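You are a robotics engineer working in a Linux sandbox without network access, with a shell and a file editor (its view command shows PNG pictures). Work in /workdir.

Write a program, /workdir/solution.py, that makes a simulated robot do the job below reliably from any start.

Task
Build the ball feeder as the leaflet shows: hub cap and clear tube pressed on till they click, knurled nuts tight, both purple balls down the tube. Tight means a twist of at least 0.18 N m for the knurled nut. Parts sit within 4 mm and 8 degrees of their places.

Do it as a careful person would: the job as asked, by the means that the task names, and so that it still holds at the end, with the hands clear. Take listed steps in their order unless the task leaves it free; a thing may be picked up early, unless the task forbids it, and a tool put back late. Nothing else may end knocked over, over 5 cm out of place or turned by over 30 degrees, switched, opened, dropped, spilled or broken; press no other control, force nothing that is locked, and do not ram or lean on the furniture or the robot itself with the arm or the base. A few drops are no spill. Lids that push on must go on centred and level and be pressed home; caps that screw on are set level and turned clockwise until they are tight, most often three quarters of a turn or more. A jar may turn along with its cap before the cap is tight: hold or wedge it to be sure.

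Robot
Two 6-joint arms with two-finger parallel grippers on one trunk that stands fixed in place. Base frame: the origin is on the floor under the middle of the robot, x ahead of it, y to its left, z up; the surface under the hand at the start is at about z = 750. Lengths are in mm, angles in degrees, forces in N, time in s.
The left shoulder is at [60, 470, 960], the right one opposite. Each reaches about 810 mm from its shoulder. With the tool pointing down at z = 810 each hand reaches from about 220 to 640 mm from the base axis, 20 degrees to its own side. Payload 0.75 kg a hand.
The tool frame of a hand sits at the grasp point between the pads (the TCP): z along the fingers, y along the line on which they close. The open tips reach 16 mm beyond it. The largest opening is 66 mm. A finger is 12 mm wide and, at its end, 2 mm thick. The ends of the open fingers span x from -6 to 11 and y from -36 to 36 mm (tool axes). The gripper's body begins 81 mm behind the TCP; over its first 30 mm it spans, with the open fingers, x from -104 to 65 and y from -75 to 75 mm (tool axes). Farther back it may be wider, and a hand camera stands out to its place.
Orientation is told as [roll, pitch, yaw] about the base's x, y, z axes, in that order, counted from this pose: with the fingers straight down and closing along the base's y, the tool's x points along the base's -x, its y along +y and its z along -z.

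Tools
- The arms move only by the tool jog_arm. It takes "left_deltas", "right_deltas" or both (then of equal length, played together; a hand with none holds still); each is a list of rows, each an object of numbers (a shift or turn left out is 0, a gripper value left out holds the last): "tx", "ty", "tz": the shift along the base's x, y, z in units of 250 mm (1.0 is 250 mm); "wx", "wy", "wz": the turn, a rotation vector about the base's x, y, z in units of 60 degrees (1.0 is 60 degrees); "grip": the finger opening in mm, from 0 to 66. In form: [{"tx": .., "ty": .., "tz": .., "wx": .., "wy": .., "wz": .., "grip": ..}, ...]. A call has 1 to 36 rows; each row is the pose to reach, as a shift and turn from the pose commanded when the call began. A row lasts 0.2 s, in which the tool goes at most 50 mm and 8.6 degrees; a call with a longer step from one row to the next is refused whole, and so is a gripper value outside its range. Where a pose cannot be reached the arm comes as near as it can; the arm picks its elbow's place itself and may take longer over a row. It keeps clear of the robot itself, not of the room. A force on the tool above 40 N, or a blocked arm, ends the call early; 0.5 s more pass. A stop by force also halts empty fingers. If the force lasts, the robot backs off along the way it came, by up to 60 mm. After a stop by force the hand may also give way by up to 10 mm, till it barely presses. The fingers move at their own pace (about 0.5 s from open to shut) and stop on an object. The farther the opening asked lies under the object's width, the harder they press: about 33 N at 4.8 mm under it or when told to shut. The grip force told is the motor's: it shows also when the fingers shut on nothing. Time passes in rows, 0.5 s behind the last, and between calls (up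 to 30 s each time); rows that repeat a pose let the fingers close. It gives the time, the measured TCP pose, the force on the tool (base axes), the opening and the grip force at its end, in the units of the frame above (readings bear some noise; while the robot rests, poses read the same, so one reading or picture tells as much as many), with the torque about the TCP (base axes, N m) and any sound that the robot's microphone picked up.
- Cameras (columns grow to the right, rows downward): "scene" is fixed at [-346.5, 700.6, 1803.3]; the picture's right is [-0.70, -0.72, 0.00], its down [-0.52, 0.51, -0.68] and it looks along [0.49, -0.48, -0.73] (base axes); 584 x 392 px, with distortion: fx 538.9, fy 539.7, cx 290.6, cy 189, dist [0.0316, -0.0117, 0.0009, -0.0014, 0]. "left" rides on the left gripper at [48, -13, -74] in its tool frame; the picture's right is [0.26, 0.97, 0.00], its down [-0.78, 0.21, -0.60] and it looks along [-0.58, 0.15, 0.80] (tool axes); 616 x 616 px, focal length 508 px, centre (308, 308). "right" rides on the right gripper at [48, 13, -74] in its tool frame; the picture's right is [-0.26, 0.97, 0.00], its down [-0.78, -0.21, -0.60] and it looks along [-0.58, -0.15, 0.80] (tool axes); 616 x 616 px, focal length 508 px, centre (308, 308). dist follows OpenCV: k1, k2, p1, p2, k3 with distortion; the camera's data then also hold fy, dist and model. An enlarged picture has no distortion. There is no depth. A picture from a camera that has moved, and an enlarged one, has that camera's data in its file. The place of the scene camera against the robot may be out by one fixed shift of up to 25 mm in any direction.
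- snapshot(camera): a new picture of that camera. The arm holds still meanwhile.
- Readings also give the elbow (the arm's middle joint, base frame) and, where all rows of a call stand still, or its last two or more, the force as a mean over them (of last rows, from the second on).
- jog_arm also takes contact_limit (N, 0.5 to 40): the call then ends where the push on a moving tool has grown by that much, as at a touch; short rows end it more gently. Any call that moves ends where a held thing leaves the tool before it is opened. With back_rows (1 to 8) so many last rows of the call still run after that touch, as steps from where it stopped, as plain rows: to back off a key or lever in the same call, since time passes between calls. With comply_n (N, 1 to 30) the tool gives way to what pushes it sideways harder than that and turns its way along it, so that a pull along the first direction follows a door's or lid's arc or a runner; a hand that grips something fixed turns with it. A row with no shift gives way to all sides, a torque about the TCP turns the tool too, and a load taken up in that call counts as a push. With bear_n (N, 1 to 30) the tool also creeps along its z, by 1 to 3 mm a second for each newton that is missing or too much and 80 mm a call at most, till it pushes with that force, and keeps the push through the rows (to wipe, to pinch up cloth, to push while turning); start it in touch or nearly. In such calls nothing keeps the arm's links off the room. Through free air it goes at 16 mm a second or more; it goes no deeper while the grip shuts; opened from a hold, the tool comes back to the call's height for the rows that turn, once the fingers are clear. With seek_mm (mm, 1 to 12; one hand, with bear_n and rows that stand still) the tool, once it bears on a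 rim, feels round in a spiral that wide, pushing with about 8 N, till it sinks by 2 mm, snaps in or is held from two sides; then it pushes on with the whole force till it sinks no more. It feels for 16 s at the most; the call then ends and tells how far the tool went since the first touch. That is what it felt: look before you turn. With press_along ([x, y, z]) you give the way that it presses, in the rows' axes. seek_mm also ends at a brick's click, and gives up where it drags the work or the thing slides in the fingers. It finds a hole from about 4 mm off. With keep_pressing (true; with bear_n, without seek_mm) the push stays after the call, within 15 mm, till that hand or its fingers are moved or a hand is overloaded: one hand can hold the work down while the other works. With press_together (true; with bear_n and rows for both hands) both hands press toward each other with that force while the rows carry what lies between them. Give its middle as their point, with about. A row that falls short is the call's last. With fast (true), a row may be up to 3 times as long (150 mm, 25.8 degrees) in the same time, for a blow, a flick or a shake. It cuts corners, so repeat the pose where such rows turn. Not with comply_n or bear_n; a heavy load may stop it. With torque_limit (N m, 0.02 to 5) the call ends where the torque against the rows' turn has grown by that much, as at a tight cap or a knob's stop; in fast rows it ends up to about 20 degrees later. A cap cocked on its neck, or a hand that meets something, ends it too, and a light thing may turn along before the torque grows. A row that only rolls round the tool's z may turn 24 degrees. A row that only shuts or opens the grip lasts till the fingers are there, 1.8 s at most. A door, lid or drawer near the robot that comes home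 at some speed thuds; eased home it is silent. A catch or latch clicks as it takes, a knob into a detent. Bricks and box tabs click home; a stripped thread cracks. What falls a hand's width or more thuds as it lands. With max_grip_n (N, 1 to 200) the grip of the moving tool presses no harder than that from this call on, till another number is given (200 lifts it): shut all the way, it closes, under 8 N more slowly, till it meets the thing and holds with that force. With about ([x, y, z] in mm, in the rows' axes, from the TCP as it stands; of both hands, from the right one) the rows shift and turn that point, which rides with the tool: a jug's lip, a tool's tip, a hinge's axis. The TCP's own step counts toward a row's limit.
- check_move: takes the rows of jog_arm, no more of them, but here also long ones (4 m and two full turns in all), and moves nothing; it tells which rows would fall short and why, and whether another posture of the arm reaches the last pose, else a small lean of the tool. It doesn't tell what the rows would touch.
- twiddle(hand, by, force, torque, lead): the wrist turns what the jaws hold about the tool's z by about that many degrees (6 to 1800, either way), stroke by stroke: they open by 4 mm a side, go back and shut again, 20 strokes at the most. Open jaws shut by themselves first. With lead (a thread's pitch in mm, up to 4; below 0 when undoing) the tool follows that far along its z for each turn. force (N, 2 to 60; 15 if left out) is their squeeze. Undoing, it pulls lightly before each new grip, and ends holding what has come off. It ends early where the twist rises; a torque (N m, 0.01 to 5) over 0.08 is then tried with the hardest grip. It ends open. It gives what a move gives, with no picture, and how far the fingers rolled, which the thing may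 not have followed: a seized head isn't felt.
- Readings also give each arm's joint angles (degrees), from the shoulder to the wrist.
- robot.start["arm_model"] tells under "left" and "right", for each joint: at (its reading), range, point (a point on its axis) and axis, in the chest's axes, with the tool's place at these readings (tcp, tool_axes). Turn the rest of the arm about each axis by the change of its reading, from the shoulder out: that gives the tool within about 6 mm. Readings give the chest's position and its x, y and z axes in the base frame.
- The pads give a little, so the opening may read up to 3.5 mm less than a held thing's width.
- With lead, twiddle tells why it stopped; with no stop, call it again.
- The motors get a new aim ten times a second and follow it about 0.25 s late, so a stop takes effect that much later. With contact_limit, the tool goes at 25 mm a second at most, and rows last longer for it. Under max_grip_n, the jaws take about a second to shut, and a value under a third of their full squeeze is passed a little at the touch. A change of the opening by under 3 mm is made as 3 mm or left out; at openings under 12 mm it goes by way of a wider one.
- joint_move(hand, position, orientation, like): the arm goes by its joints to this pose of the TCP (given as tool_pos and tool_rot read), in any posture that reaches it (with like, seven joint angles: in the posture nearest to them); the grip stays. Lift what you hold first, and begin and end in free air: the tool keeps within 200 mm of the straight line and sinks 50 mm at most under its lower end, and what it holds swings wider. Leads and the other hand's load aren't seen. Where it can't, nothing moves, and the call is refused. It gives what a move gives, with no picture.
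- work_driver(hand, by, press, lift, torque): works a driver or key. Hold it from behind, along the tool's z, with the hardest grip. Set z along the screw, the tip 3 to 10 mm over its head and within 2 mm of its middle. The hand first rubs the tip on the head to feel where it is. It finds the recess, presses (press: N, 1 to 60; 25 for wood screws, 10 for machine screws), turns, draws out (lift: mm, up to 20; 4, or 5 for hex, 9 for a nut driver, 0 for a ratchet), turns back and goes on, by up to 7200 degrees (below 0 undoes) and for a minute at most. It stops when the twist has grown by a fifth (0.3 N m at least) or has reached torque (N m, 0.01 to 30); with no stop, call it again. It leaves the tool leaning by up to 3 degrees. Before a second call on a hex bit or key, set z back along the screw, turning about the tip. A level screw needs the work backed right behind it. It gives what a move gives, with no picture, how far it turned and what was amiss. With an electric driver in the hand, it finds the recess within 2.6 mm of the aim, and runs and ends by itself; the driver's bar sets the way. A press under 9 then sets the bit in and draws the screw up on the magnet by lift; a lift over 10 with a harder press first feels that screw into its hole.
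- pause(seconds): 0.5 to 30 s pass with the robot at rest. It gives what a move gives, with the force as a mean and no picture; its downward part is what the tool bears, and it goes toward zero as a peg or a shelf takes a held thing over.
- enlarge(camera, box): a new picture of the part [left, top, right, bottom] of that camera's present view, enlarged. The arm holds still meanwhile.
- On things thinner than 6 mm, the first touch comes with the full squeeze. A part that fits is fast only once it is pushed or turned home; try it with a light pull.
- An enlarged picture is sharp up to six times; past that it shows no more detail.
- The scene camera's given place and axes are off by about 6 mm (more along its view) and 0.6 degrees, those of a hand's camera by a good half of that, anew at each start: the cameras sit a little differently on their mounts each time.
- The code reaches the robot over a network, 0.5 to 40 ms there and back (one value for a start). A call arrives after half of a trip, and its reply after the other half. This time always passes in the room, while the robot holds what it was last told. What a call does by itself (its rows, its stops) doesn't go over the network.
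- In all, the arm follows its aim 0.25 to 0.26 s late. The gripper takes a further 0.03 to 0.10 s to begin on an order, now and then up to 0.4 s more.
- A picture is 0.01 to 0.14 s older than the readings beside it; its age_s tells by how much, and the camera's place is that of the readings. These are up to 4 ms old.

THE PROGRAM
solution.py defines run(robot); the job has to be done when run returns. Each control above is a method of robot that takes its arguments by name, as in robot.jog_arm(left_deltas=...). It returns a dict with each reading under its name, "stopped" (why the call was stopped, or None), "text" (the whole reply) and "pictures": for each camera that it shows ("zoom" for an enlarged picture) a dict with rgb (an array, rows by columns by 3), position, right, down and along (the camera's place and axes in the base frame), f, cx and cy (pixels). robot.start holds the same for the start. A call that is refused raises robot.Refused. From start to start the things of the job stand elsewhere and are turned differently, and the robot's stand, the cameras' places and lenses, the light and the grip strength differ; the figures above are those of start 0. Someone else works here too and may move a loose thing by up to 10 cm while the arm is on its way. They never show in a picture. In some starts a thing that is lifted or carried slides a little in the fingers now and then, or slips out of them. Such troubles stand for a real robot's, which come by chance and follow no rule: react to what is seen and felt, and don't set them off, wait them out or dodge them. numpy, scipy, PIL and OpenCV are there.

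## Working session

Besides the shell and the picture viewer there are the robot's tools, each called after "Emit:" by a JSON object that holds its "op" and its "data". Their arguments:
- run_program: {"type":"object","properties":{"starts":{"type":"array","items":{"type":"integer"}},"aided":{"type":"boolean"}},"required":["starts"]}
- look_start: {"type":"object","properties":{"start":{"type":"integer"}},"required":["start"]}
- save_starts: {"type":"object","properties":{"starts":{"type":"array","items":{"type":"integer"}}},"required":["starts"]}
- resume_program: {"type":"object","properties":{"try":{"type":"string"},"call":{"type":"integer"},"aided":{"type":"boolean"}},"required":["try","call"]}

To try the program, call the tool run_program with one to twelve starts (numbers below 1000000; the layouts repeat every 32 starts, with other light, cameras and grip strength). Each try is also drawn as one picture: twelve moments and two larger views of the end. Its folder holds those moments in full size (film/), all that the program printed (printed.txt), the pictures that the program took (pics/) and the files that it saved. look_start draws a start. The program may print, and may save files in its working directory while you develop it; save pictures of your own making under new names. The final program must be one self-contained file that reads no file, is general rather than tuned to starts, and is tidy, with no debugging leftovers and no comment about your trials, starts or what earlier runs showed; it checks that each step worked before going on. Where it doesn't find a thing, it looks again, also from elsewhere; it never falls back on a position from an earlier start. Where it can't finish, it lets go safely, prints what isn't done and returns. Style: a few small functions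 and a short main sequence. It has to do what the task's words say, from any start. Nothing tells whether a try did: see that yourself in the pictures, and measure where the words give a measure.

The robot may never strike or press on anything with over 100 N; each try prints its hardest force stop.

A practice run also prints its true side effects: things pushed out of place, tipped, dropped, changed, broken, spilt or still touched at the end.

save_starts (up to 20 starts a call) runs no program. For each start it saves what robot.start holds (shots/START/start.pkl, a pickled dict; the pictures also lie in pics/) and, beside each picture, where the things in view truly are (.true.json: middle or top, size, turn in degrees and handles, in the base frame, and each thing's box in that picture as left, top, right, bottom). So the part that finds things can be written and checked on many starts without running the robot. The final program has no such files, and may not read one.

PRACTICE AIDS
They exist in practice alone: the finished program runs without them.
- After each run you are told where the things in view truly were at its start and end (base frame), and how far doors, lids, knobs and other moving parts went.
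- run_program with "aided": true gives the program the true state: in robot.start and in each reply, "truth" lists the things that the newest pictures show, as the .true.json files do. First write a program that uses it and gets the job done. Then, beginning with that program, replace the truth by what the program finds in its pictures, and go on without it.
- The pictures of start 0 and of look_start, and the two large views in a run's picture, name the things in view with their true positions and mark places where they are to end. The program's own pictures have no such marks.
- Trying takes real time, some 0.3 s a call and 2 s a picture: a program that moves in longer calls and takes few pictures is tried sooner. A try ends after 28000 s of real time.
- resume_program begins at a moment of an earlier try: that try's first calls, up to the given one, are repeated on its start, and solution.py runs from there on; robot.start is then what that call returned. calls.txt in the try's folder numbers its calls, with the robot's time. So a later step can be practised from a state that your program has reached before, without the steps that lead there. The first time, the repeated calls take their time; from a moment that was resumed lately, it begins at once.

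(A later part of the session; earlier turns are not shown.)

Emit:
{"op": "run_program", "data": {"starts": [0,4,5,6,7,8], "aided": true}}

```text
start 0: the program ran to its end; ended at 20 s after 700 calls; force stops 0; side effects: none; picture: runs/021_start0/film.png
truly, at the start (base frame, mm): servo middle [247.0, 243.0, 795.0], turned 115.0 degrees; ball chute middle [246.0, 1.0, 771.0], turned 82.0 degrees; shelf plate middle [425.0, -160.0, 767.0], turned -90.0 degrees; pocket wheel middle [386.0, 371.0, 772.0], turned 42.0 degrees; tube bridge middle [340.0, -287.0, 771.0], turned -9.0 degrees; purple ball middle [252.0, 109.0, 766.0], turned -154.0 degrees; purple ball middle [226.0, 319.0, 766.0], turned -16.0 degrees; knurled nut middle [258.0, -81.0, 764.0], turned 32.0 degrees; knurled nut middle [371.0, -153.0, 764.0], turned -88.0 degrees; hub cap middle [358.0, -48.0, 764.0], turned -9.0 degrees; clear tube middle [321.0, 200.0, 770.0], turned 77.0 degrees; feeder base middle [390.0, 60.0, 807.0], turned -90.0 degrees; green work board middle [340.0, 60.0, 757.0], turned -90.0 degrees; ball feeder leaflet middle [572.0, 30.0, 883.0], turned -90.0 degrees; craft stick middle [495.0, -350.0, 751.0], turned -78.0 degrees; green ball middle [539.0, -437.0, 769.0], turned 90.0 degrees
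truly, at the end (base frame, mm): servo middle [247.0, 243.0, 795.0], turned 115.0 degrees; ball chute middle [246.0, 1.0, 771.0], turned 82.0 degrees; shelf plate middle [425.0, -160.0, 767.0], turned -90.0 degrees; pocket wheel middle [386.0, 371.0, 772.0], turned 42.0 degrees; tube bridge middle [340.0, -287.0, 771.0], turned -9.0 degrees; purple ball middle [252.0, 109.0, 766.0], turned -154.0 degrees; purple ball middle [226.0, 319.0, 766.0], turned -16.0 degrees; knurled nut middle [258.0, -81.0, 764.0], turned 32.0 degrees; knurled nut middle [371.0, -153.0, 764.0], turned -88.0 degrees; hub cap middle [358.0, -48.0, 764.0], turned -9.0 degrees; clear tube middle [321.0, 200.0, 770.0], turned 77.0 degrees; feeder base middle [390.0, 60.0, 807.0], turned -90.0 degrees; green work board middle [340.0, 60.0, 757.0], turned -90.0 degrees; ball feeder leaflet middle [572.0, 30.0, 883.0], turned -90.0 degrees; craft stick middle [495.0, -350.0, 751.0], turned -78.0 degrees; green ball middle [539.0, -437.0, 769.0], turned 90.0 degrees

start 4: the program ran to its end; ended at 708 s after 399 calls; force stops 0; side effects: none; picture: runs/021_start4/film.png
truly, at the start (base frame, mm): servo middle [269.0, 164.0, 795.0], turned 79.0 degrees; ball chute middle [416.0, 196.0, 771.0], turned 168.0 degrees; shelf plate middle [475.0, -160.0, 767.0], turned -90.0 degrees; pocket wheel middle [450.0, 410.0, 771.0], turned -41.0 degrees; tube bridge middle [274.0, -110.0, 774.0], turned -85.0 degrees; purple ball middle [300.0, 104.0, 766.0], turned 96.0 degrees; purple ball middle [500.0, 181.0, 766.0], turned 77.0 degrees; knurled nut middle [291.0, 13.0, 764.0], turned -61.0 degrees; knurled nut middle [407.0, -238.0, 764.0], turned 22.0 degrees; hub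 cap middle [337.0, -189.0, 764.0], turned 70.0 degrees; clear tube middle [383.0, -53.0, 770.0], turned 13.0 degrees; green work board middle [390.0, 60.0, 757.0], turned -90.0 degrees; feeder base middle [440.0, 60.0, 807.0], turned -90.0 degrees; craft stick middle [545.0, -350.0, 751.0], turned -78.0 degrees; ball feeder leaflet middle [622.0, 30.0, 883.0], turned -90.0 degrees; green ball middle [589.0, -437.0, 769.0], turned 90.0 degrees
truly, at the end (base frame, mm): servo middle [270.0, 166.0, 795.0], turned 79.0 degrees; ball chute middle [417.0, 198.0, 771.0], turned 168.0 degrees; shelf plate middle [484.0, 42.0, 810.0], turned -86.0 degrees; pocket wheel middle [451.0, 413.0, 771.0], turned -41.0 degrees; tube bridge middle [484.0, 42.0, 830.0], turned -85.0 degrees; purple ball middle [302.0, 106.0, 766.0], turned 96.0 degrees; purple ball middle [501.0, 184.0, 766.0], turned 78.0 degrees; knurled nut middle [293.0, 15.0, 764.0], turned -60.0 degrees; knurled nut middle [489.0, -20.0, 848.0], turned -165.0 degrees; hub cap middle [339.0, -187.0, 764.0], turned 71.0 degrees; clear tube middle [383.0, -55.0, 770.0], turned -108.0 degrees; yellow ball middle [582.0, -456.0, 769.0], turned -90.0 degrees; space key middle [675.0, 454.0, 854.0], slid to -0.0 (shut 0.0, open 2.0); green ball middle [589.0, -437.0, 769.0], turned 90.0 degrees; craft stick middle [545.0, -350.0, 751.0], turned -78.0 degrees; red ball middle [600.0, -463.0, 769.0], turned 90.0 degrees
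truly, parts that move: ctrl key slides from 0 (shut) to 2 (open) mm: -0 at the start, -0 to -0 on the way, -0 at the end; fn key slides from 0 (shut) to 2 (open) mm: -0 at the start, -0 to -0 on the way, -0 at the end; alt key slides from 0 (shut) to 2 (open) mm: -0 at the start, -0 to -0 on the way, -0 at the end; left shift key slides from 0 (shut) to 2 (open) mm: -0 at the start, -0 to -0 on the way, -0 at the end; space key slides from 0 (shut) to 2 (open) mm: -0 at the start, -0 to -0 on the way, -0 at the end

start 5: the program ran to its end; ended at 530 s after 316 calls; force stops 0; side effects: none; picture: runs/021_start5/film.png
truly, at the start (base frame, mm): servo middle [384.0, 1.0, 795.0], turned -55.0 degrees; ball chute middle [385.0, -153.0, 771.0], turned -21.0 degrees; shelf plate middle [525.0, -210.0, 767.0], turned -90.0 degrees; pocket wheel middle [516.0, 313.0, 772.0], turned -152.0 degrees; tube bridge middle [452.0, -210.0, 774.0], turned -90.0 degrees; purple ball middle [332.0, 179.0, 766.0], turned 142.0 degrees; purple ball middle [500.0, 168.0, 766.0], turned 109.0 degrees; knurled nut middle [327.0, -242.0, 764.0], turned -13.0 degrees; knurled nut middle [434.0, -328.0, 764.0], turned 5.0 degrees; hub cap middle [321.0, -8.0, 764.0], turned -38.0 degrees; clear tube middle [352.0, -299.0, 770.0], turned -5.0 degrees; green work board middle [440.0, 10.0, 757.0], turned -90.0 degrees; feeder base middle [490.0, 10.0, 807.0], turned -90.0 degrees; ball feeder leaflet middle [672.0, -20.0, 883.0], turned -90.0 degrees; craft stick middle [595.0, -400.0, 751.0], turned -78.0 degrees
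truly, at the end (base frame, mm): servo middle [385.0, 2.0, 795.0], turned -55.0 degrees; ball chute middle [386.0, -152.0, 771.0], turned -21.0 degrees; shelf plate middle [524.0, 5.0, 810.0], turned -90.0 degrees; pocket wheel middle [517.0, 314.0, 772.0], turned -152.0 degrees; tube bridge middle [524.0, 5.0, 830.0], turned 90.0 degrees; purple ball middle [333.0, 180.0, 766.0], turned 142.0 degrees; purple ball middle [501.0, 169.0, 766.0], turned 109.0 degrees; knurled nut middle [328.0, -241.0, 764.0], turned -13.0 degrees; knurled nut middle [524.0, -58.0, 848.0], turned -105.0 degrees; hub cap middle [322.0, -7.0, 764.0], turned -37.0 degrees; clear tube middle [357.0, -298.0, 770.0], turned -5.0 degrees; ctrl key middle [665.0, 490.0, 854.0], slid to -0.0 (shut 0.0, open 2.0); fn key middle [677.0, 473.0, 854.0], slid to -0.0 (shut 0.0, open 2.0); alt key middle [689.0, 456.0, 854.0], slid to -0.0 (shut 0.0, open 2.0); left shift key middle [688.0, 496.0, 854.0], slid to -0.0 (shut 0.0, open 2.0); Z key middle [704.0, 474.0, 854.0], slid to -0.0 (shut 0.0, open 2.0)
truly, parts that move: ctrl key slides from 0 (shut) to 2 (open) mm: -0 at the start, -0 to -0 on the way, -0 at the end; fn key slides from 0 (shut) to 2 (open) mm: -0 at the start, -0 to -0 on the way, -0 at the end; alt key slides from 0 (shut) to 2 (open) mm: -0 at the start, -0 to -0 on the way, -0 at the end; left shift key slides from 0 (shut) to 2 (open) mm: -0 at the start, -0 to -0 on the way, -0 at the end; Z key slides from 0 (shut) to 2 (open) mm: -0 at the start, -0 to -0 on the way, -0 at the end

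start 6: the program ran to its end; ended at 991 s after 593 calls; force stops 0; side effects: none; picture: runs/021_start6/film.png
truly, at the start (base frame, mm): servo middle [432.0, 282.0, 795.0], turned 169.0 degrees; ball chute middle [423.0, 45.0, 771.0], turned -20.0 degrees; shelf plate middle [575.0, -260.0, 767.0], turned -90.0 degrees; pocket wheel middle [539.0, 183.0, 772.0], turned -161.0 degrees; tube bridge middle [502.0, -260.0, 774.0], turned -90.0 degrees; purple ball middle [399.0, 114.0, 766.0], turned -98.0 degrees; purple ball middle [551.0, 312.0, 759.0], turned -14.0 degrees; knurled nut middle [503.0, 68.0, 764.0], turned -10.0 degrees; knurled nut middle [366.0, -68.0, 764.0], turned 175.0 degrees; hub cap middle [357.0, 1.0, 760.0], turned 100.0 degrees; clear tube middle [451.0, 111.0, 770.0], turned 35.0 degrees; green work board middle [490.0, -40.0, 757.0], turned -90.0 degrees; feeder base middle [540.0, -40.0, 807.0], turned -90.0 degrees; ball feeder leaflet middle [722.0, -70.0, 883.0], turned -90.0 degrees; craft stick middle [645.0, -450.0, 751.0], turned -78.0 degrees
truly, at the end (base frame, mm): servo middle [434.0, 280.0, 795.0], turned 169.0 degrees; ball chute middle [424.0, 43.0, 771.0], turned -21.0 degrees; shelf plate middle [598.0, 5.0, 810.0], turned -95.0 degrees; pocket wheel middle [541.0, 180.0, 772.0], turned -161.0 degrees; tube bridge middle [599.0, 5.0, 830.0], turned -95.0 degrees; purple ball middle [401.0, 112.0, 766.0], turned -98.0 degrees; purple ball middle [551.0, 312.0, 759.0], turned -14.0 degrees; knurled nut middle [604.0, 67.0, 848.0], turned -19.0 degrees; knurled nut middle [367.0, -70.0, 764.0], turned 175.0 degrees; hub cap middle [357.0, 1.0, 760.0], turned 102.0 degrees; clear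 tube middle [453.0, 112.0, 770.0], turned 80.0 degrees; ctrl key middle [715.0, 440.0, 854.0], slid to -0.0 (shut 0.0, open 2.0); fn key middle [727.0, 423.0, 854.0], slid to -0.0 (shut 0.0, open 2.0); alt key middle [739.0, 406.0, 854.0], slid to -0.0 (shut 0.0, open 2.0); left shift key middle [738.0, 446.0, 854.0], slid to -0.0 (shut 0.0, open 2.0); Z key middle [754.0, 424.0, 854.0], slid to -0.0 (shut 0.0, open 2.0)
truly, parts that move: carrying handle turns from 0 (shut) to 90 (open) degrees: 0 at the start, 0 to 0 on the way, 0 at the end; space key slides from 0 (shut) to 2 (open) mm: -0 at the start, -0 to -0 on the way, -0 at the end; ctrl key slides from 0 (shut) to 2 (open) mm: -0 at the start, -0 to -0 on the way, -0 at the end; fn key slides from 0 (shut) to 2 (open) mm: -0 at the start, -0 to -0 on the way, -0 at the end; alt key slides from 0 (shut) to 2 (open) mm: -0 at the start, -0 to -0 on the way, -0 at the end; left shift key slides from 0 (shut) to 2 (open) mm: -0 at the start, -0 to -0 on the way, -0 at the end; Z key slides from 0 (shut) to 2 (open) mm: -0 at the start, -0 to -0 on the way, -0 at the end; left arrow key slides from 0 (shut) to 2 (open) mm: -0 at the start, -0 to -0 on the way, -0 at the end

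start 7: the program ran to its end; ended at 518 s after 266 calls; force stops 0; side effects: none; picture: runs/021_start7/film.png
truly, at the start (base frame, mm): servo middle [370.0, -25.0, 795.0], turned 176.0 degrees; ball chute middle [347.0, -310.0, 771.0], turned -76.0 degrees; shelf plate middle [425.0, -360.0, 767.0], turned -90.0 degrees; pocket wheel middle [423.0, 183.0, 772.0], turned 162.0 degrees; tube bridge middle [343.0, -475.0, 771.0], turned 104.0 degrees; purple ball middle [300.0, -171.0, 766.0], turned 10.0 degrees; purple ball middle [240.0, 163.0, 766.0], turned -117.0 degrees; knurled nut middle [216.0, -439.0, 764.0], turned 43.0 degrees; knurled nut middle [343.0, -260.0, 764.0], turned -168.0 degrees; hub cap middle [261.0, -456.0, 764.0], turned 94.0 degrees; clear tube middle [267.0, -24.0, 770.0], turned -28.0 degrees; green work board middle [340.0, -140.0, 757.0], turned -90.0 degrees; feeder base middle [390.0, -140.0, 807.0], turned -90.0 degrees; ball feeder leaflet middle [572.0, -170.0, 883.0], turned -90.0 degrees; craft stick middle [495.0, -550.0, 751.0], turned -78.0 degrees; yellow ball middle [532.0, -656.0, 769.0], turned -90.0 degrees
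truly, at the end (base frame, mm): servo middle [370.0, -24.0, 795.0], turned 176.0 degrees; ball chute middle [347.0, -309.0, 771.0], turned -76.0 degrees; shelf plate middle [422.0, -138.0, 810.0], turned 90.0 degrees; pocket wheel middle [423.0, 184.0, 772.0], turned 162.0 degrees; tube bridge middle [422.0, -138.0, 830.0], turned -90.0 degrees; purple ball middle [300.0, -170.0, 766.0], turned 10.0 degrees; purple ball middle [240.0, 164.0, 766.0], turned -117.0 degrees; knurled nut middle [216.0, -438.0, 764.0], turned 43.0 degrees; knurled nut middle [423.0, -77.0, 848.0], turned 160.0 degrees; hub cap middle [261.0, -455.0, 764.0], turned 94.0 degrees; clear tube middle [268.0, -27.0, 770.0], turned -84.0 degrees; ctrl key middle [565.0, 340.0, 854.0], slid to -0.0 (shut 0.0, open 2.0); left shift key middle [588.0, 346.0, 854.0], slid to -0.0 (shut 0.0, open 2.0); fn key middle [577.0, 323.0, 854.0], slid to -0.0 (shut 0.0, open 2.0); caps key middle [604.0, 362.0, 854.0], slid to -0.0 (shut 0.0, open 2.0); tab key middle [622.0, 377.0, 854.0], slid to -0.0 (shut 0.0, open 2.0)
truly, parts that move: fn key slides from 0 (shut) to 2 (open) mm: -0 at the start, -0 to -0 on the way, -0 at the end; ctrl key slides from 0 (shut) to 2 (open) mm: -0 at the start, -0 to -0 on the way, -0 at the end; alt key slides from 0 (shut) to 2 (open) mm: -0 at the start, -0 to -0 on the way, -0 at the end; left shift key slides from 0 (shut) to 2 (open) mm: -0 at the start, -0 to -0 on the way, -0 at the end; Z key slides from 0 (shut) to 2 (open) mm: -0 at the start, -0 to -0 on the way, -0 at the end; caps key slides from 0 (shut) to 2 (open) mm: -0 at the start, -0 to -0 on the way, -0 at the end; tab key slides from 0 (shut) to 2 (open) mm: -0 at the start, -0 to -0 on the way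, -0 at the end

start 8: the program ran to its end; ended at 547 s after 279 calls; force stops 0; side effects: none; picture: runs/021_start8/film.png
truly, at the start (base frame, mm): servo middle [410.0, 205.0, 795.0], turned -90.0 degrees; ball chute middle [334.0, 212.0, 771.0], turned -13.0 degrees; shelf plate middle [425.0, -160.0, 767.0], turned -90.0 degrees; pocket wheel middle [392.0, 375.0, 772.0], turned -14.0 degrees; tube bridge middle [352.0, -160.0, 774.0], turned -90.0 degrees; purple ball middle [422.0, 299.0, 766.0], turned 0.0 degrees; purple ball middle [442.0, 241.0, 766.0], turned -92.0 degrees; knurled nut middle [224.0, -159.0, 764.0], turned 70.0 degrees; knurled nut middle [283.0, -69.0, 764.0], turned 81.0 degrees; hub cap middle [229.0, 322.0, 764.0], turned 148.0 degrees; clear tube middle [229.0, 94.0, 770.0], turned -3.0 degrees; feeder base middle [390.0, 60.0, 807.0], turned -90.0 degrees; green work board middle [340.0, 60.0, 757.0], turned -90.0 degrees; ball feeder leaflet middle [572.0, 30.0, 883.0], turned -90.0 degrees; left arrow key middle [661.0, 403.0, 854.0], slid to -0.0 (shut 0.0, open 2.0); up arrow key middle [673.0, 386.0, 854.0], slid to -0.0 (shut 0.0, open 2.0)
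truly, at the end (base frame, mm): servo middle [411.0, 204.0, 795.0], turned -90.0 degrees; ball chute middle [335.0, 211.0, 771.0], turned -13.0 degrees; shelf plate middle [426.0, 62.0, 810.0], turned -89.0 degrees; pocket wheel middle [393.0, 374.0, 772.0], turned -14.0 degrees; tube bridge middle [427.0, 62.0, 830.0], turned 91.0 degrees; purple ball middle [423.0, 298.0, 766.0], turned 0.0 degrees; purple ball middle [443.0, 240.0, 766.0], turned -92.0 degrees; knurled nut middle [225.0, -160.0, 764.0], turned 70.0 degrees; knurled nut middle [426.0, 124.0, 848.0], turned -141.0 degrees; hub cap middle [230.0, 321.0, 764.0], turned 148.0 degrees; clear tube middle [233.0, 94.0, 770.0], turned 10.0 degrees; yellow ball middle [532.0, -456.0, 769.0], turned -90.0 degrees; green ball middle [539.0, -437.0, 769.0], turned 90.0 degrees; carrying handle middle [627.0, 392.0, 793.0], turned to 0.0 degrees (shut 0.0, open 90.0); red ball middle [550.0, -463.0, 769.0], turned 90.0 degrees; blue ball middle [558.0, -445.0, 769.0], turned 90.0 degrees
truly, parts that move: left arrow key slides from 0 (shut) to 2 (open) mm: -0 at the start, -0 to -0 on the way, -0 at the end; up arrow key slides from 0 (shut) to 2 (open) mm: -0 at the start, -0 to -0 on the way, -0 at the end; ctrl key slides from 0 (shut) to 2 (open) mm: -0 at the start, -0 to -0 on the way, -0 at the end; fn key slides from 0 (shut) to 2 (open) mm: -0 at the start, -0 to -0 on the way, -0 at the end; alt key slides from 0 (shut) to 2 (open) mm: -0 at the start, -0 to -0 on the way, -0 at the end; space key slides from 0 (shut) to 2 (open) mm: -0 at the start, -0 to -0 on the way, -0 at the end; Z key slides from 0 (shut) to 2 (open) mm: -0 at the start, -0 to -0 on the way, -0 at the end; carrying handle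 turns from 0 (shut) to 90 (open) degrees: 0 at the start, 0 to 0 on the way, 0 at the end
```

```bash
cd /workdir; python3 dev/over.py 21 4 5 6 7 8 | cut -c1-420; grep DRAG runs/021_start*/log.txt; for s in 6 4; do echo == $s; awk '/===== tighten/{f=1} f' runs/021_start$s/log.txt | grep -v "look \|   base\|line_up" | cut -c1-190 | sed -n '1,20p'; echo ...; awk '/===== tighten/{f=1} f' runs/021_start$s/log.txt | grep "   nut " | awk '{printf "%s ", $0}' | grep -o "\[[^]]*\] pad" | tr -d 'pad[]' | awk '{printf "(%.0f,%.0f,%.1f)",$1,$2,$3}'; echo; done
```

```text
--- start 4 [' 399  707.5 cpu 54.160055196']
shelf@34 R25,25 r in0.2 rv.83/.85 | bridge@79 L15,15 in0.5 rv.82/.79 | nut@116 R20,20 r in-0.2 rv.73/.70 | tighten@157 right tilt 25 sweep 90 ........................R..R rv.69/.61
--- start 5 [' 316  529.7 cpu 59.432150676']
shelf@34 R25,25 in-0.7 rv.87/.99 | bridge@67 R35,35 in-0.1 rv.81/.72 | nut@98 R15,15 in-0.8 rv.75/.72 | tighten@129 right tilt 20 sweep 90 ........................R..R rv.76/.70
--- start 6 [' 593  991.2 cpu 64.697905956']
shelf@34 R30,30 in0.0 rv.86/.99 | bridge@70 R40,40 rrrrr in0.5 rv.81/.69 | nut@168 L35,35 r in-0.3 rv.73/.65 | tighten@207 left tilt 40 sweep 50 .............................................R..R rv.79/.76
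--- start 7 [' 266  518.1 cpu 58.818841924000004']
shelf@36 R0,0 r in0.3 rv.89/.00 | bridge@80 R3,0 in0.0 rv.83/.77 | nut@113 R0,0 in-0.8 rv.76/.80 | tighten@147 right tilt 0 sweep 170 .............R..R rv.75/.92
--- start 8 [' 279  547.3 cpu 55.513313305000004']
shelf@34 R25,25 in-0.3 rv.88/.97 | bridge@72 R30,30 in-0.2 rv.82/.79 | nut@107 L0,0 in-0.6 rv.81/.80 | tighten@140 left tilt 0 sweep 170 ............R...R..R rv.79/.84
runs/021_start4/log.txt:  34   46.6 DRAG 2 nut 1
runs/021_start5/log.txt:  34   46.6 DRAG 12 nut 1
runs/021_start6/log.txt:  34   44.9 DRAG 12 nut 0
runs/021_start7/log.txt:  36   47.4 DRAG 2 nut 0
runs/021_start8/log.txt:  34   49.1 DRAG 12 nut 0
== 6
 207  413.1 ===== tighten
 207  413.1 stroke 2.33 left tilt 40 yaws 350 300 sweep 50 [-46.  54.  48.  27.  50. -55. -35.  50.  56. -28.  40.  36.]
 209  417.6    nut 0.66 [34.18 63.22 88.91] pad off [-1.01 -1.66 38.7 ]
 211  419.4    nut 0.70 [33.81 62.95 89.68] pad off [3.8  0.87 3.42]
 213  421.8    gripped 24.1 33.0 [ 3.5 -4.6  0.3] [ 0.01  0.1  -0.04] moved [-0.58  0.1  -0.25]
 214  423.8    by 50.2 pivot [ 2.54 -3.96 -2.12]
 214  423.8    turned  {'comply_n': 2, 'torque_limit': 0.3} [ 1.48 -1.14 -0.78] [-6.3  3.4  7.3] [ 0.09 -0.16  0.07] about nut 0.09
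 215  424.9    opened 46.1 [ 1.9   0.14 -6.83] [ 3.7 -2.5  0.6]
 217  426.4    nut 0.67 [34.48 63.38 90.09] pad off [ 2.22 -0.26  4.23]
 219  429.0    gripped 24.8 32.9 [ 5.4 -5.5 -0.6] [ 0.   -0.05 -0.04] moved [-0.37  0.4   0.18]
 220  430.9    by 50.4 pivot [ 2.53 -3.78 -2.11]
 220  430.9    turned  {'comply_n': 2, 'torque_limit': 0.3} [ 0.32 -0.86 -1.07] [-8.6  6.5  7.1] [ 0.1  -0.14  0.03] about nut 0.05
 221  432.0    opened 45.7 [ 0.94  0.69 -5.88] [-5.3  2.5  0.5]
 223  433.5    nut 0.70 [35.83 63.41 89.3 ] pad off [5.41 1.2  6.53]
 227  443.3    gripped 24.8 32.6 [ 2.  -2.6  2.7] [0.06 0.12 0.  ] moved [-0.33  0.17 -0.17]
 228  445.2    by 50.3 pivot [ 2.66 -3.72 -2.23]
 228  445.2    turned  {'comply_n': 2, 'torque_limit': 0.3} [ 0.21 -3.33 -1.9 ] [-0.7  0.5  6.9] [ 0.03 -0.23  0.04] about nut 0.04
 229  446.4    opened 46.1 [ -1.38  -1.04 -11.39] [-2.9  2.5  0.3]
 231  447.9    nut 0.67 [36.95 63.71 88.59] pad off [ 3.84 -0.38  4.97]
 233  450.6    gripped 24.5 33.3 [ 6.1 -6.1 -0.8] [-0.07 -0.07 -0.02] moved [-0.57 -0.33  0.3 ]
...
(34,63,88.9)(34,63,89.7)(34,63,90.1)(36,63,89.3)(37,64,88.6)(36,64,88.8)(36,64,89.6)(38,66,89.6)(40,66,88.9)(40,66,88.4)(42,66,87.8)(41,66,88.2)(41,66,88.5)(43,67,87.8)(43,67,87.9)(44,67,88.4)(44,67,88.3)(46,67,87.7)(44,72,88.0)(45,75,87.2)(46,75,87.2)(46,77,87.7)(53,77,86.3)(47,81,86.4)(52,82,85.8)(51,83,86.2)(51,83,86.3)(52,85,87.1)(56,86,85.5)(53,88,85.6)(56,89,85.5)(55,90,85.4)(55,91,85.5)(60,92,84.9)(58,94,85.7)(59,94,85.1)(60,94,85.0)(66,97,83.9)(60,99,84.5)(61,99,84.3)(63,99,84.3)(64,100,84.4)(69,102,83.2)(69,103,83.3)(66,105,83.9)(65,106,83.6)(66,105,83.5)(68,106,83.5)(68,107,83.6)(67,107,83.4)
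== 4
 157  320.3 ===== tighten
 157  320.3 stroke 1.45 right tilt 25 yaws 90 0 sweep 90 [ 42.  50.  51.  23.  64. -55.  54.  53.  46. -19.  69.  60.]
 159  324.6    nut 0.74 [ 32.56 -60.8   89.2 ] pad off [-2.44 -3.07 36.97]
 161  326.5    nut 0.74 [ 32.27 -60.25  88.83] pad off [5.46 0.3  8.89]
 164  332.8    gripped 24.5 32.6 [-1.2 -1.6  3.6] [-0.05  0.05  0.04] moved [-0.08 -0.1  -0.28]
 165  335.8    by 90.1 pivot [ 1.36  2.09 -0.64]
 165  335.8    turned  {'comply_n': 2, 'torque_limit': 0.3} [ 1.24 -1.13 -0.86] [-6.1 -8.6  8.8] [ 0.18 -0.01  0.02] about nut 0.04
 166  336.9    opened 46.5 [ 2.03 -0.35 -5.33] [-2.3 -2.  -0.3]
 168  338.7    nut 0.78 [ 32.26 -60.61  88.88] pad off [3.51 0.02 6.29]
 170  342.0    gripped 24.2 33.1 [-0.4  0.8  0.6] [ 0.13 -0.06 -0.05] moved [-1.37 -1.06 -0.66]
 171  344.9    by 89.9 pivot [ 1.39  2.1  -0.66]
 171  344.9    turned  {'comply_n': 2, 'torque_limit': 0.3} [ 0.8  -1.81 -1.19] [-6.2 -9.4  6.1] [0.26 0.06 0.05] about nut 0.07
 172  346.1    opened 46.2 [ 2.01 -0.65 -3.26] [-3.5 -5.9 -0.4]
 174  347.9    nut 0.78 [ 32.24 -61.69  88.5 ] pad off [ 2.01 -1.03  3.12]
 176  351.2    gripped 24.2 32.9 [2.1 1.2 0.3] [ 0.16 -0.04 -0.08] moved [-0.96 -1.02 -0.36]
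 177  354.2    by 89.8 pivot [ 1.38  2.16 -0.67]
 177  354.2    turned  {'comply_n': 2, 'torque_limit': 0.3} [ 0.15 -1.32 -0.98] [-7.2 -8.3  6.4] [0.27 0.08 0.04] about nut 0.06
 178  355.3    opened 46.2 [ 1.86  0.59 -2.43] [2.5 1.3 0.3]
 180  357.1    nut 0.75 [ 31.66 -61.99  88.24] pad off [ 0.39 -0.59  3.83]
 182  359.9    gripped 24.2 33.4 [3.1 3.6 0.4] [ 0.22  0.03 -0.05] moved [-0.84 -0.94  0.02]
...
(33,-61,89.2)(32,-60,88.8)(32,-61,88.9)(32,-62,88.5)(32,-62,88.2)(31,-63,88.0)(35,-64,87.7)(34,-65,87.4)(33,-66,87.3)(35,-67,87.0)(38,-68,86.5)(41,-68,86.1)(42,-68,85.1)(42,-70,85.8)(41,-71,85.7)(41,-71,85.1)(44,-72,85.0)(45,-72,84.7)(45,-73,84.0)(47,-73,83.3)(47,-76,84.2)(47,-75,83.7)(46,-76,83.3)(46,-77,83.0)(49,-76,83.0)(50,-78,82.8)(50,-78,82.5)(49,-79,82.3)(48,-79,82.3)
```

```bash
cd /workdir && ls && wc -l src/*.py
```

```text
dev
pics
runs
shots
solution.py
src
src_ctx4
src_ctx5
src_ctx6
start0
tmp
  178 src/a_geometry.py
  111 src/b_models.py
  240 src/c_view.py
  226 src/cc_find.py
  240 src/d_arm.py
  254 src/e_bench.py
  127 src/f_plan.py
  210 src/g_handle.py
  120 src/h_mount.py
  131 src/i_nut.py
  100 src/j_main.py
 1937 total
```

```bash
cd /workdir && cat src/i_nut.py
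```

```text
# ---------------------------------------------------------------- tightening the nuts

KNURL = np.array([0, 0, 10.5])
NUT_GAP = 46
DRAG = 12  # how far the strokes may drag the work
NUT_DOWN = 86  # a nut that stands higher than this is not on the bridge yet


def round_nut(part, yaws, tilt):
    """Tool poses with the pads at the middle of the nut's knurl."""
    return np.array([pose(carry(part.T, KNURL)) @ hand_pose(yaw, tilt) @ pose(-PAD) for yaw in yaws])


def stroke_plan(bench, part):
    """The arm, the tilt and the yaws, in clockwise order, of the best stroke round the nut."""
    yaws, options = np.arange(360, -360, -10), []
    for arm in bench.arms:
        for tilt in range(0, 56, 5):
            tools = round_nut(part, yaws, tilt)
            angles = arm.joints(tools)
            strain = np.maximum(arm.strain(angles), arm.strain(arm.joints(above(tools, 12))))
            good = strain < 1
            good[good] = [finger_room(bench, part, part.T, above(T, -7), NUT_GAP) > 1 for T in tools[good]]
            strain[~good | (np.abs(np.diff(angles, axis=0, prepend=angles[:1])).max(1) > 25)] = np.inf
            for count in range(6, 19, 2):
                costs = np.lib.stride_tricks.sliding_window_view(strain, count).max(1)
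                first = costs.argmin()
                options.append((costs[first] + tilt / 40 + 8 / count, arm, tilt, yaws[first:first + count]))
    cost, *way = min(options, key=lambda option: option[0])
    say("stroke %.2f" % cost, way[0].side, "tilt", way[1], "yaws", way[2][0], way[2][-1], "sweep", way[2][0] - way[2][-1], way[0].joints(round_nut(part, way[2][[0, -1]], way[1])).round().ravel())
    if not np.isfinite(cost):
        raise Trouble("no hand can turn the nut")
    return way


def follow_nut(bench, part, shift):
    """Notes that the nut has shifted so, and the base with it."""
    bench.move_base(pose(shift * (1, 1, 0)) @ bench.base)
    part.T = above(part.T, shift[2])


def watch_nut(bench, arm, part):
    """Measures where the nut is."""
    score, T = refine([bench.look(arm)], part.kind, part.T, (), (2, 2, 1, .2, .2, .2))
    say("   nut %.2f" % score, T[:3, 3], "pad off", carry(inv(arm.tool()) @ T, KNURL) - PAD)
    if score < FOUND:
        raise Trouble("the nut is out of sight")
    follow_nut(bench, part, T[:3, 3] - part.T[:3, 3])


def turn(arm, middle, sweep, rate, **options):
    """Turns the hand clockwise about the upright through its point, bearing down. True if it was resisted."""
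    tool = arm.tool()
    axis = pose(carry(tool, middle))
    turns = np.linspace(0, sweep, int(sweep / rate) + 2)
    poses = forward(arm.joints(np.array([axis @ spin(-a) @ inv(axis) @ tool for a in turns])))
    swings = (poses[1:] - poses[0])[:, :3].reshape(-1, 4)
    pivot = middle - np.linalg.lstsq(swings[:, :3], swings @ np.r_[middle, 1], rcond=.1)[0]
    down = unit(offset(forward(arm.joints(above(tool, -5))), poses[0])[:3])
    try:
        arm.send(offset(poses[1:], poses[0]) * (0, 0, 0, 1, 1, 1), bear_n=8, press_along=down.tolist(),
                 about=(poses[0, :3, :3] @ pivot).tolist(), **options)
    except Resisted:
        return True
    finally:
        arm.aimed, arm.slack = arm.angles, np.zeros(6)
        say("   by %.1f" % offset(tool, arm.tool())[5], "pivot", pivot - middle)
    return offset(tool, arm.tool())[5] < sweep - 12


def draw_back(bench, arm, part, home):
    """Draws the work back by the gripped nut if the strokes have dragged it away."""
    way, before = (home - part.T[:3, 3]) * (1, 1, 0), arm.tool()
    if norm(way) > DRAG:
        arm.straight(pose(way) @ before, pace=4)
        arm.relax()
        say("   drawn", way, offset(arm.tool(), before))
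        follow_nut(bench, part, offset(arm.tool(), before)[:3] * (1, 1, 0))


def stroke(bench, arm, part, home, tilt, yaws, rate, **options):
    """Grips the nut, turns it through the yaws, lets go and swings back. True if it resisted."""
    watch_nut(bench, arm, part)
    start = round_nut(part, yaws[:1], tilt)[0]
    arm.straight(start, pace=5)
    line_up(arm, start, [PAD], 1.8, 2)
    middle = carry(inv(arm.tool()) @ part.T, KNURL) * (1, 0, 1)
    arm.grip(0)
    say("   gripped", arm.gap, arm.reply[arm.side + "_grasp_force"], arm.force, arm.torque, "moved", carry(arm.tool(), middle) - carry(part.T, KNURL))
    if arm.gap < 21:
        raise Trouble("the grip missed the nut")
    draw_back(bench, arm, part, home)
    resisted = turn(arm, middle, yaws[0] - yaws[-1], rate, **options)
    say("   turned", "RESISTED" * bool(resisted), options, carry(arm.tool(), middle) - carry(part.T, KNURL), arm.force, arm.torque, "about nut %.2f" % (arm.torque + np.cross(arm.tool()[:3, 3] - carry(arm.tool(), middle), arm.force) / 1000)[2])
    arm.push(carry(arm.tool(), middle), (0, 0, max(arm.force[2] - 2, 0)), NUT_GAP)
    say("   opened", arm.gap, carry(arm.tool(), middle) - carry(part.T, KNURL), arm.force)
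    tools = round_nut(part, yaws, tilt)
    reached = max(2, norm(arm.joints(tools) - arm.angles, axis=1).argmin())
    back = [above(T, min(4.5 * k, 9)) for k, T in enumerate(tools[reached::-1])]
    arm.follow(between(arm.joints(np.array(back))), fast=True)
    return resisted


def pull_up(bench, arm, part, home, tilt, yaws):
    """Two slow, short strokes and a trial. True if the nut then bears the twist that is asked for."""
    for _ in range(2):
        stroke(bench, arm, part, home, tilt, yaws[:4], 2, torque_limit=.4)
    return stroke(bench, arm, part, home, tilt, yaws[:4], 1.5, torque_limit=.19)


def tighten(bench, part):
    """Runs the nut down till it is on the bridge and resists, or goes no deeper though the pads turn."""
    say("=====", "tighten")
    arm, tilt, yaws = stroke_plan(bench, part)
    bench.travel(arm, arm.joints(round_nut(part, yaws, tilt)[0] @ pose((0, 0, -35))), NUT_GAP)
    watch_nut(bench, arm, part)
    arm.straight(above(round_nut(part, yaws, tilt)[0], 9))
    home, heights, two_turns = part.T[:3, 3].copy(), [], 720 // (yaws[0] - yaws[-1]) + 2
    while len(heights) < two_turns or heights[-two_turns] - heights[-1] > .5:
        down = part.T[2, 3] < NUT_DOWN
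        resisted = stroke(bench, arm, part, home, tilt, yaws, 8, comply_n=2, torque_limit=.15 if down else .3)
        heights.append(part.T[2, 3])
        if down and resisted and pull_up(bench, arm, part, home, tilt, yaws):
            break
    arm.straight(above(arm.tool(), 40))
    review(bench, part)
    if part.T[2, 3] > NUT_DOWN:
        part.placed = part.mounted = part.T[2, 3] < part.seat[2, 3] - 1.5
        raise Trouble("the nut does not run down")
```

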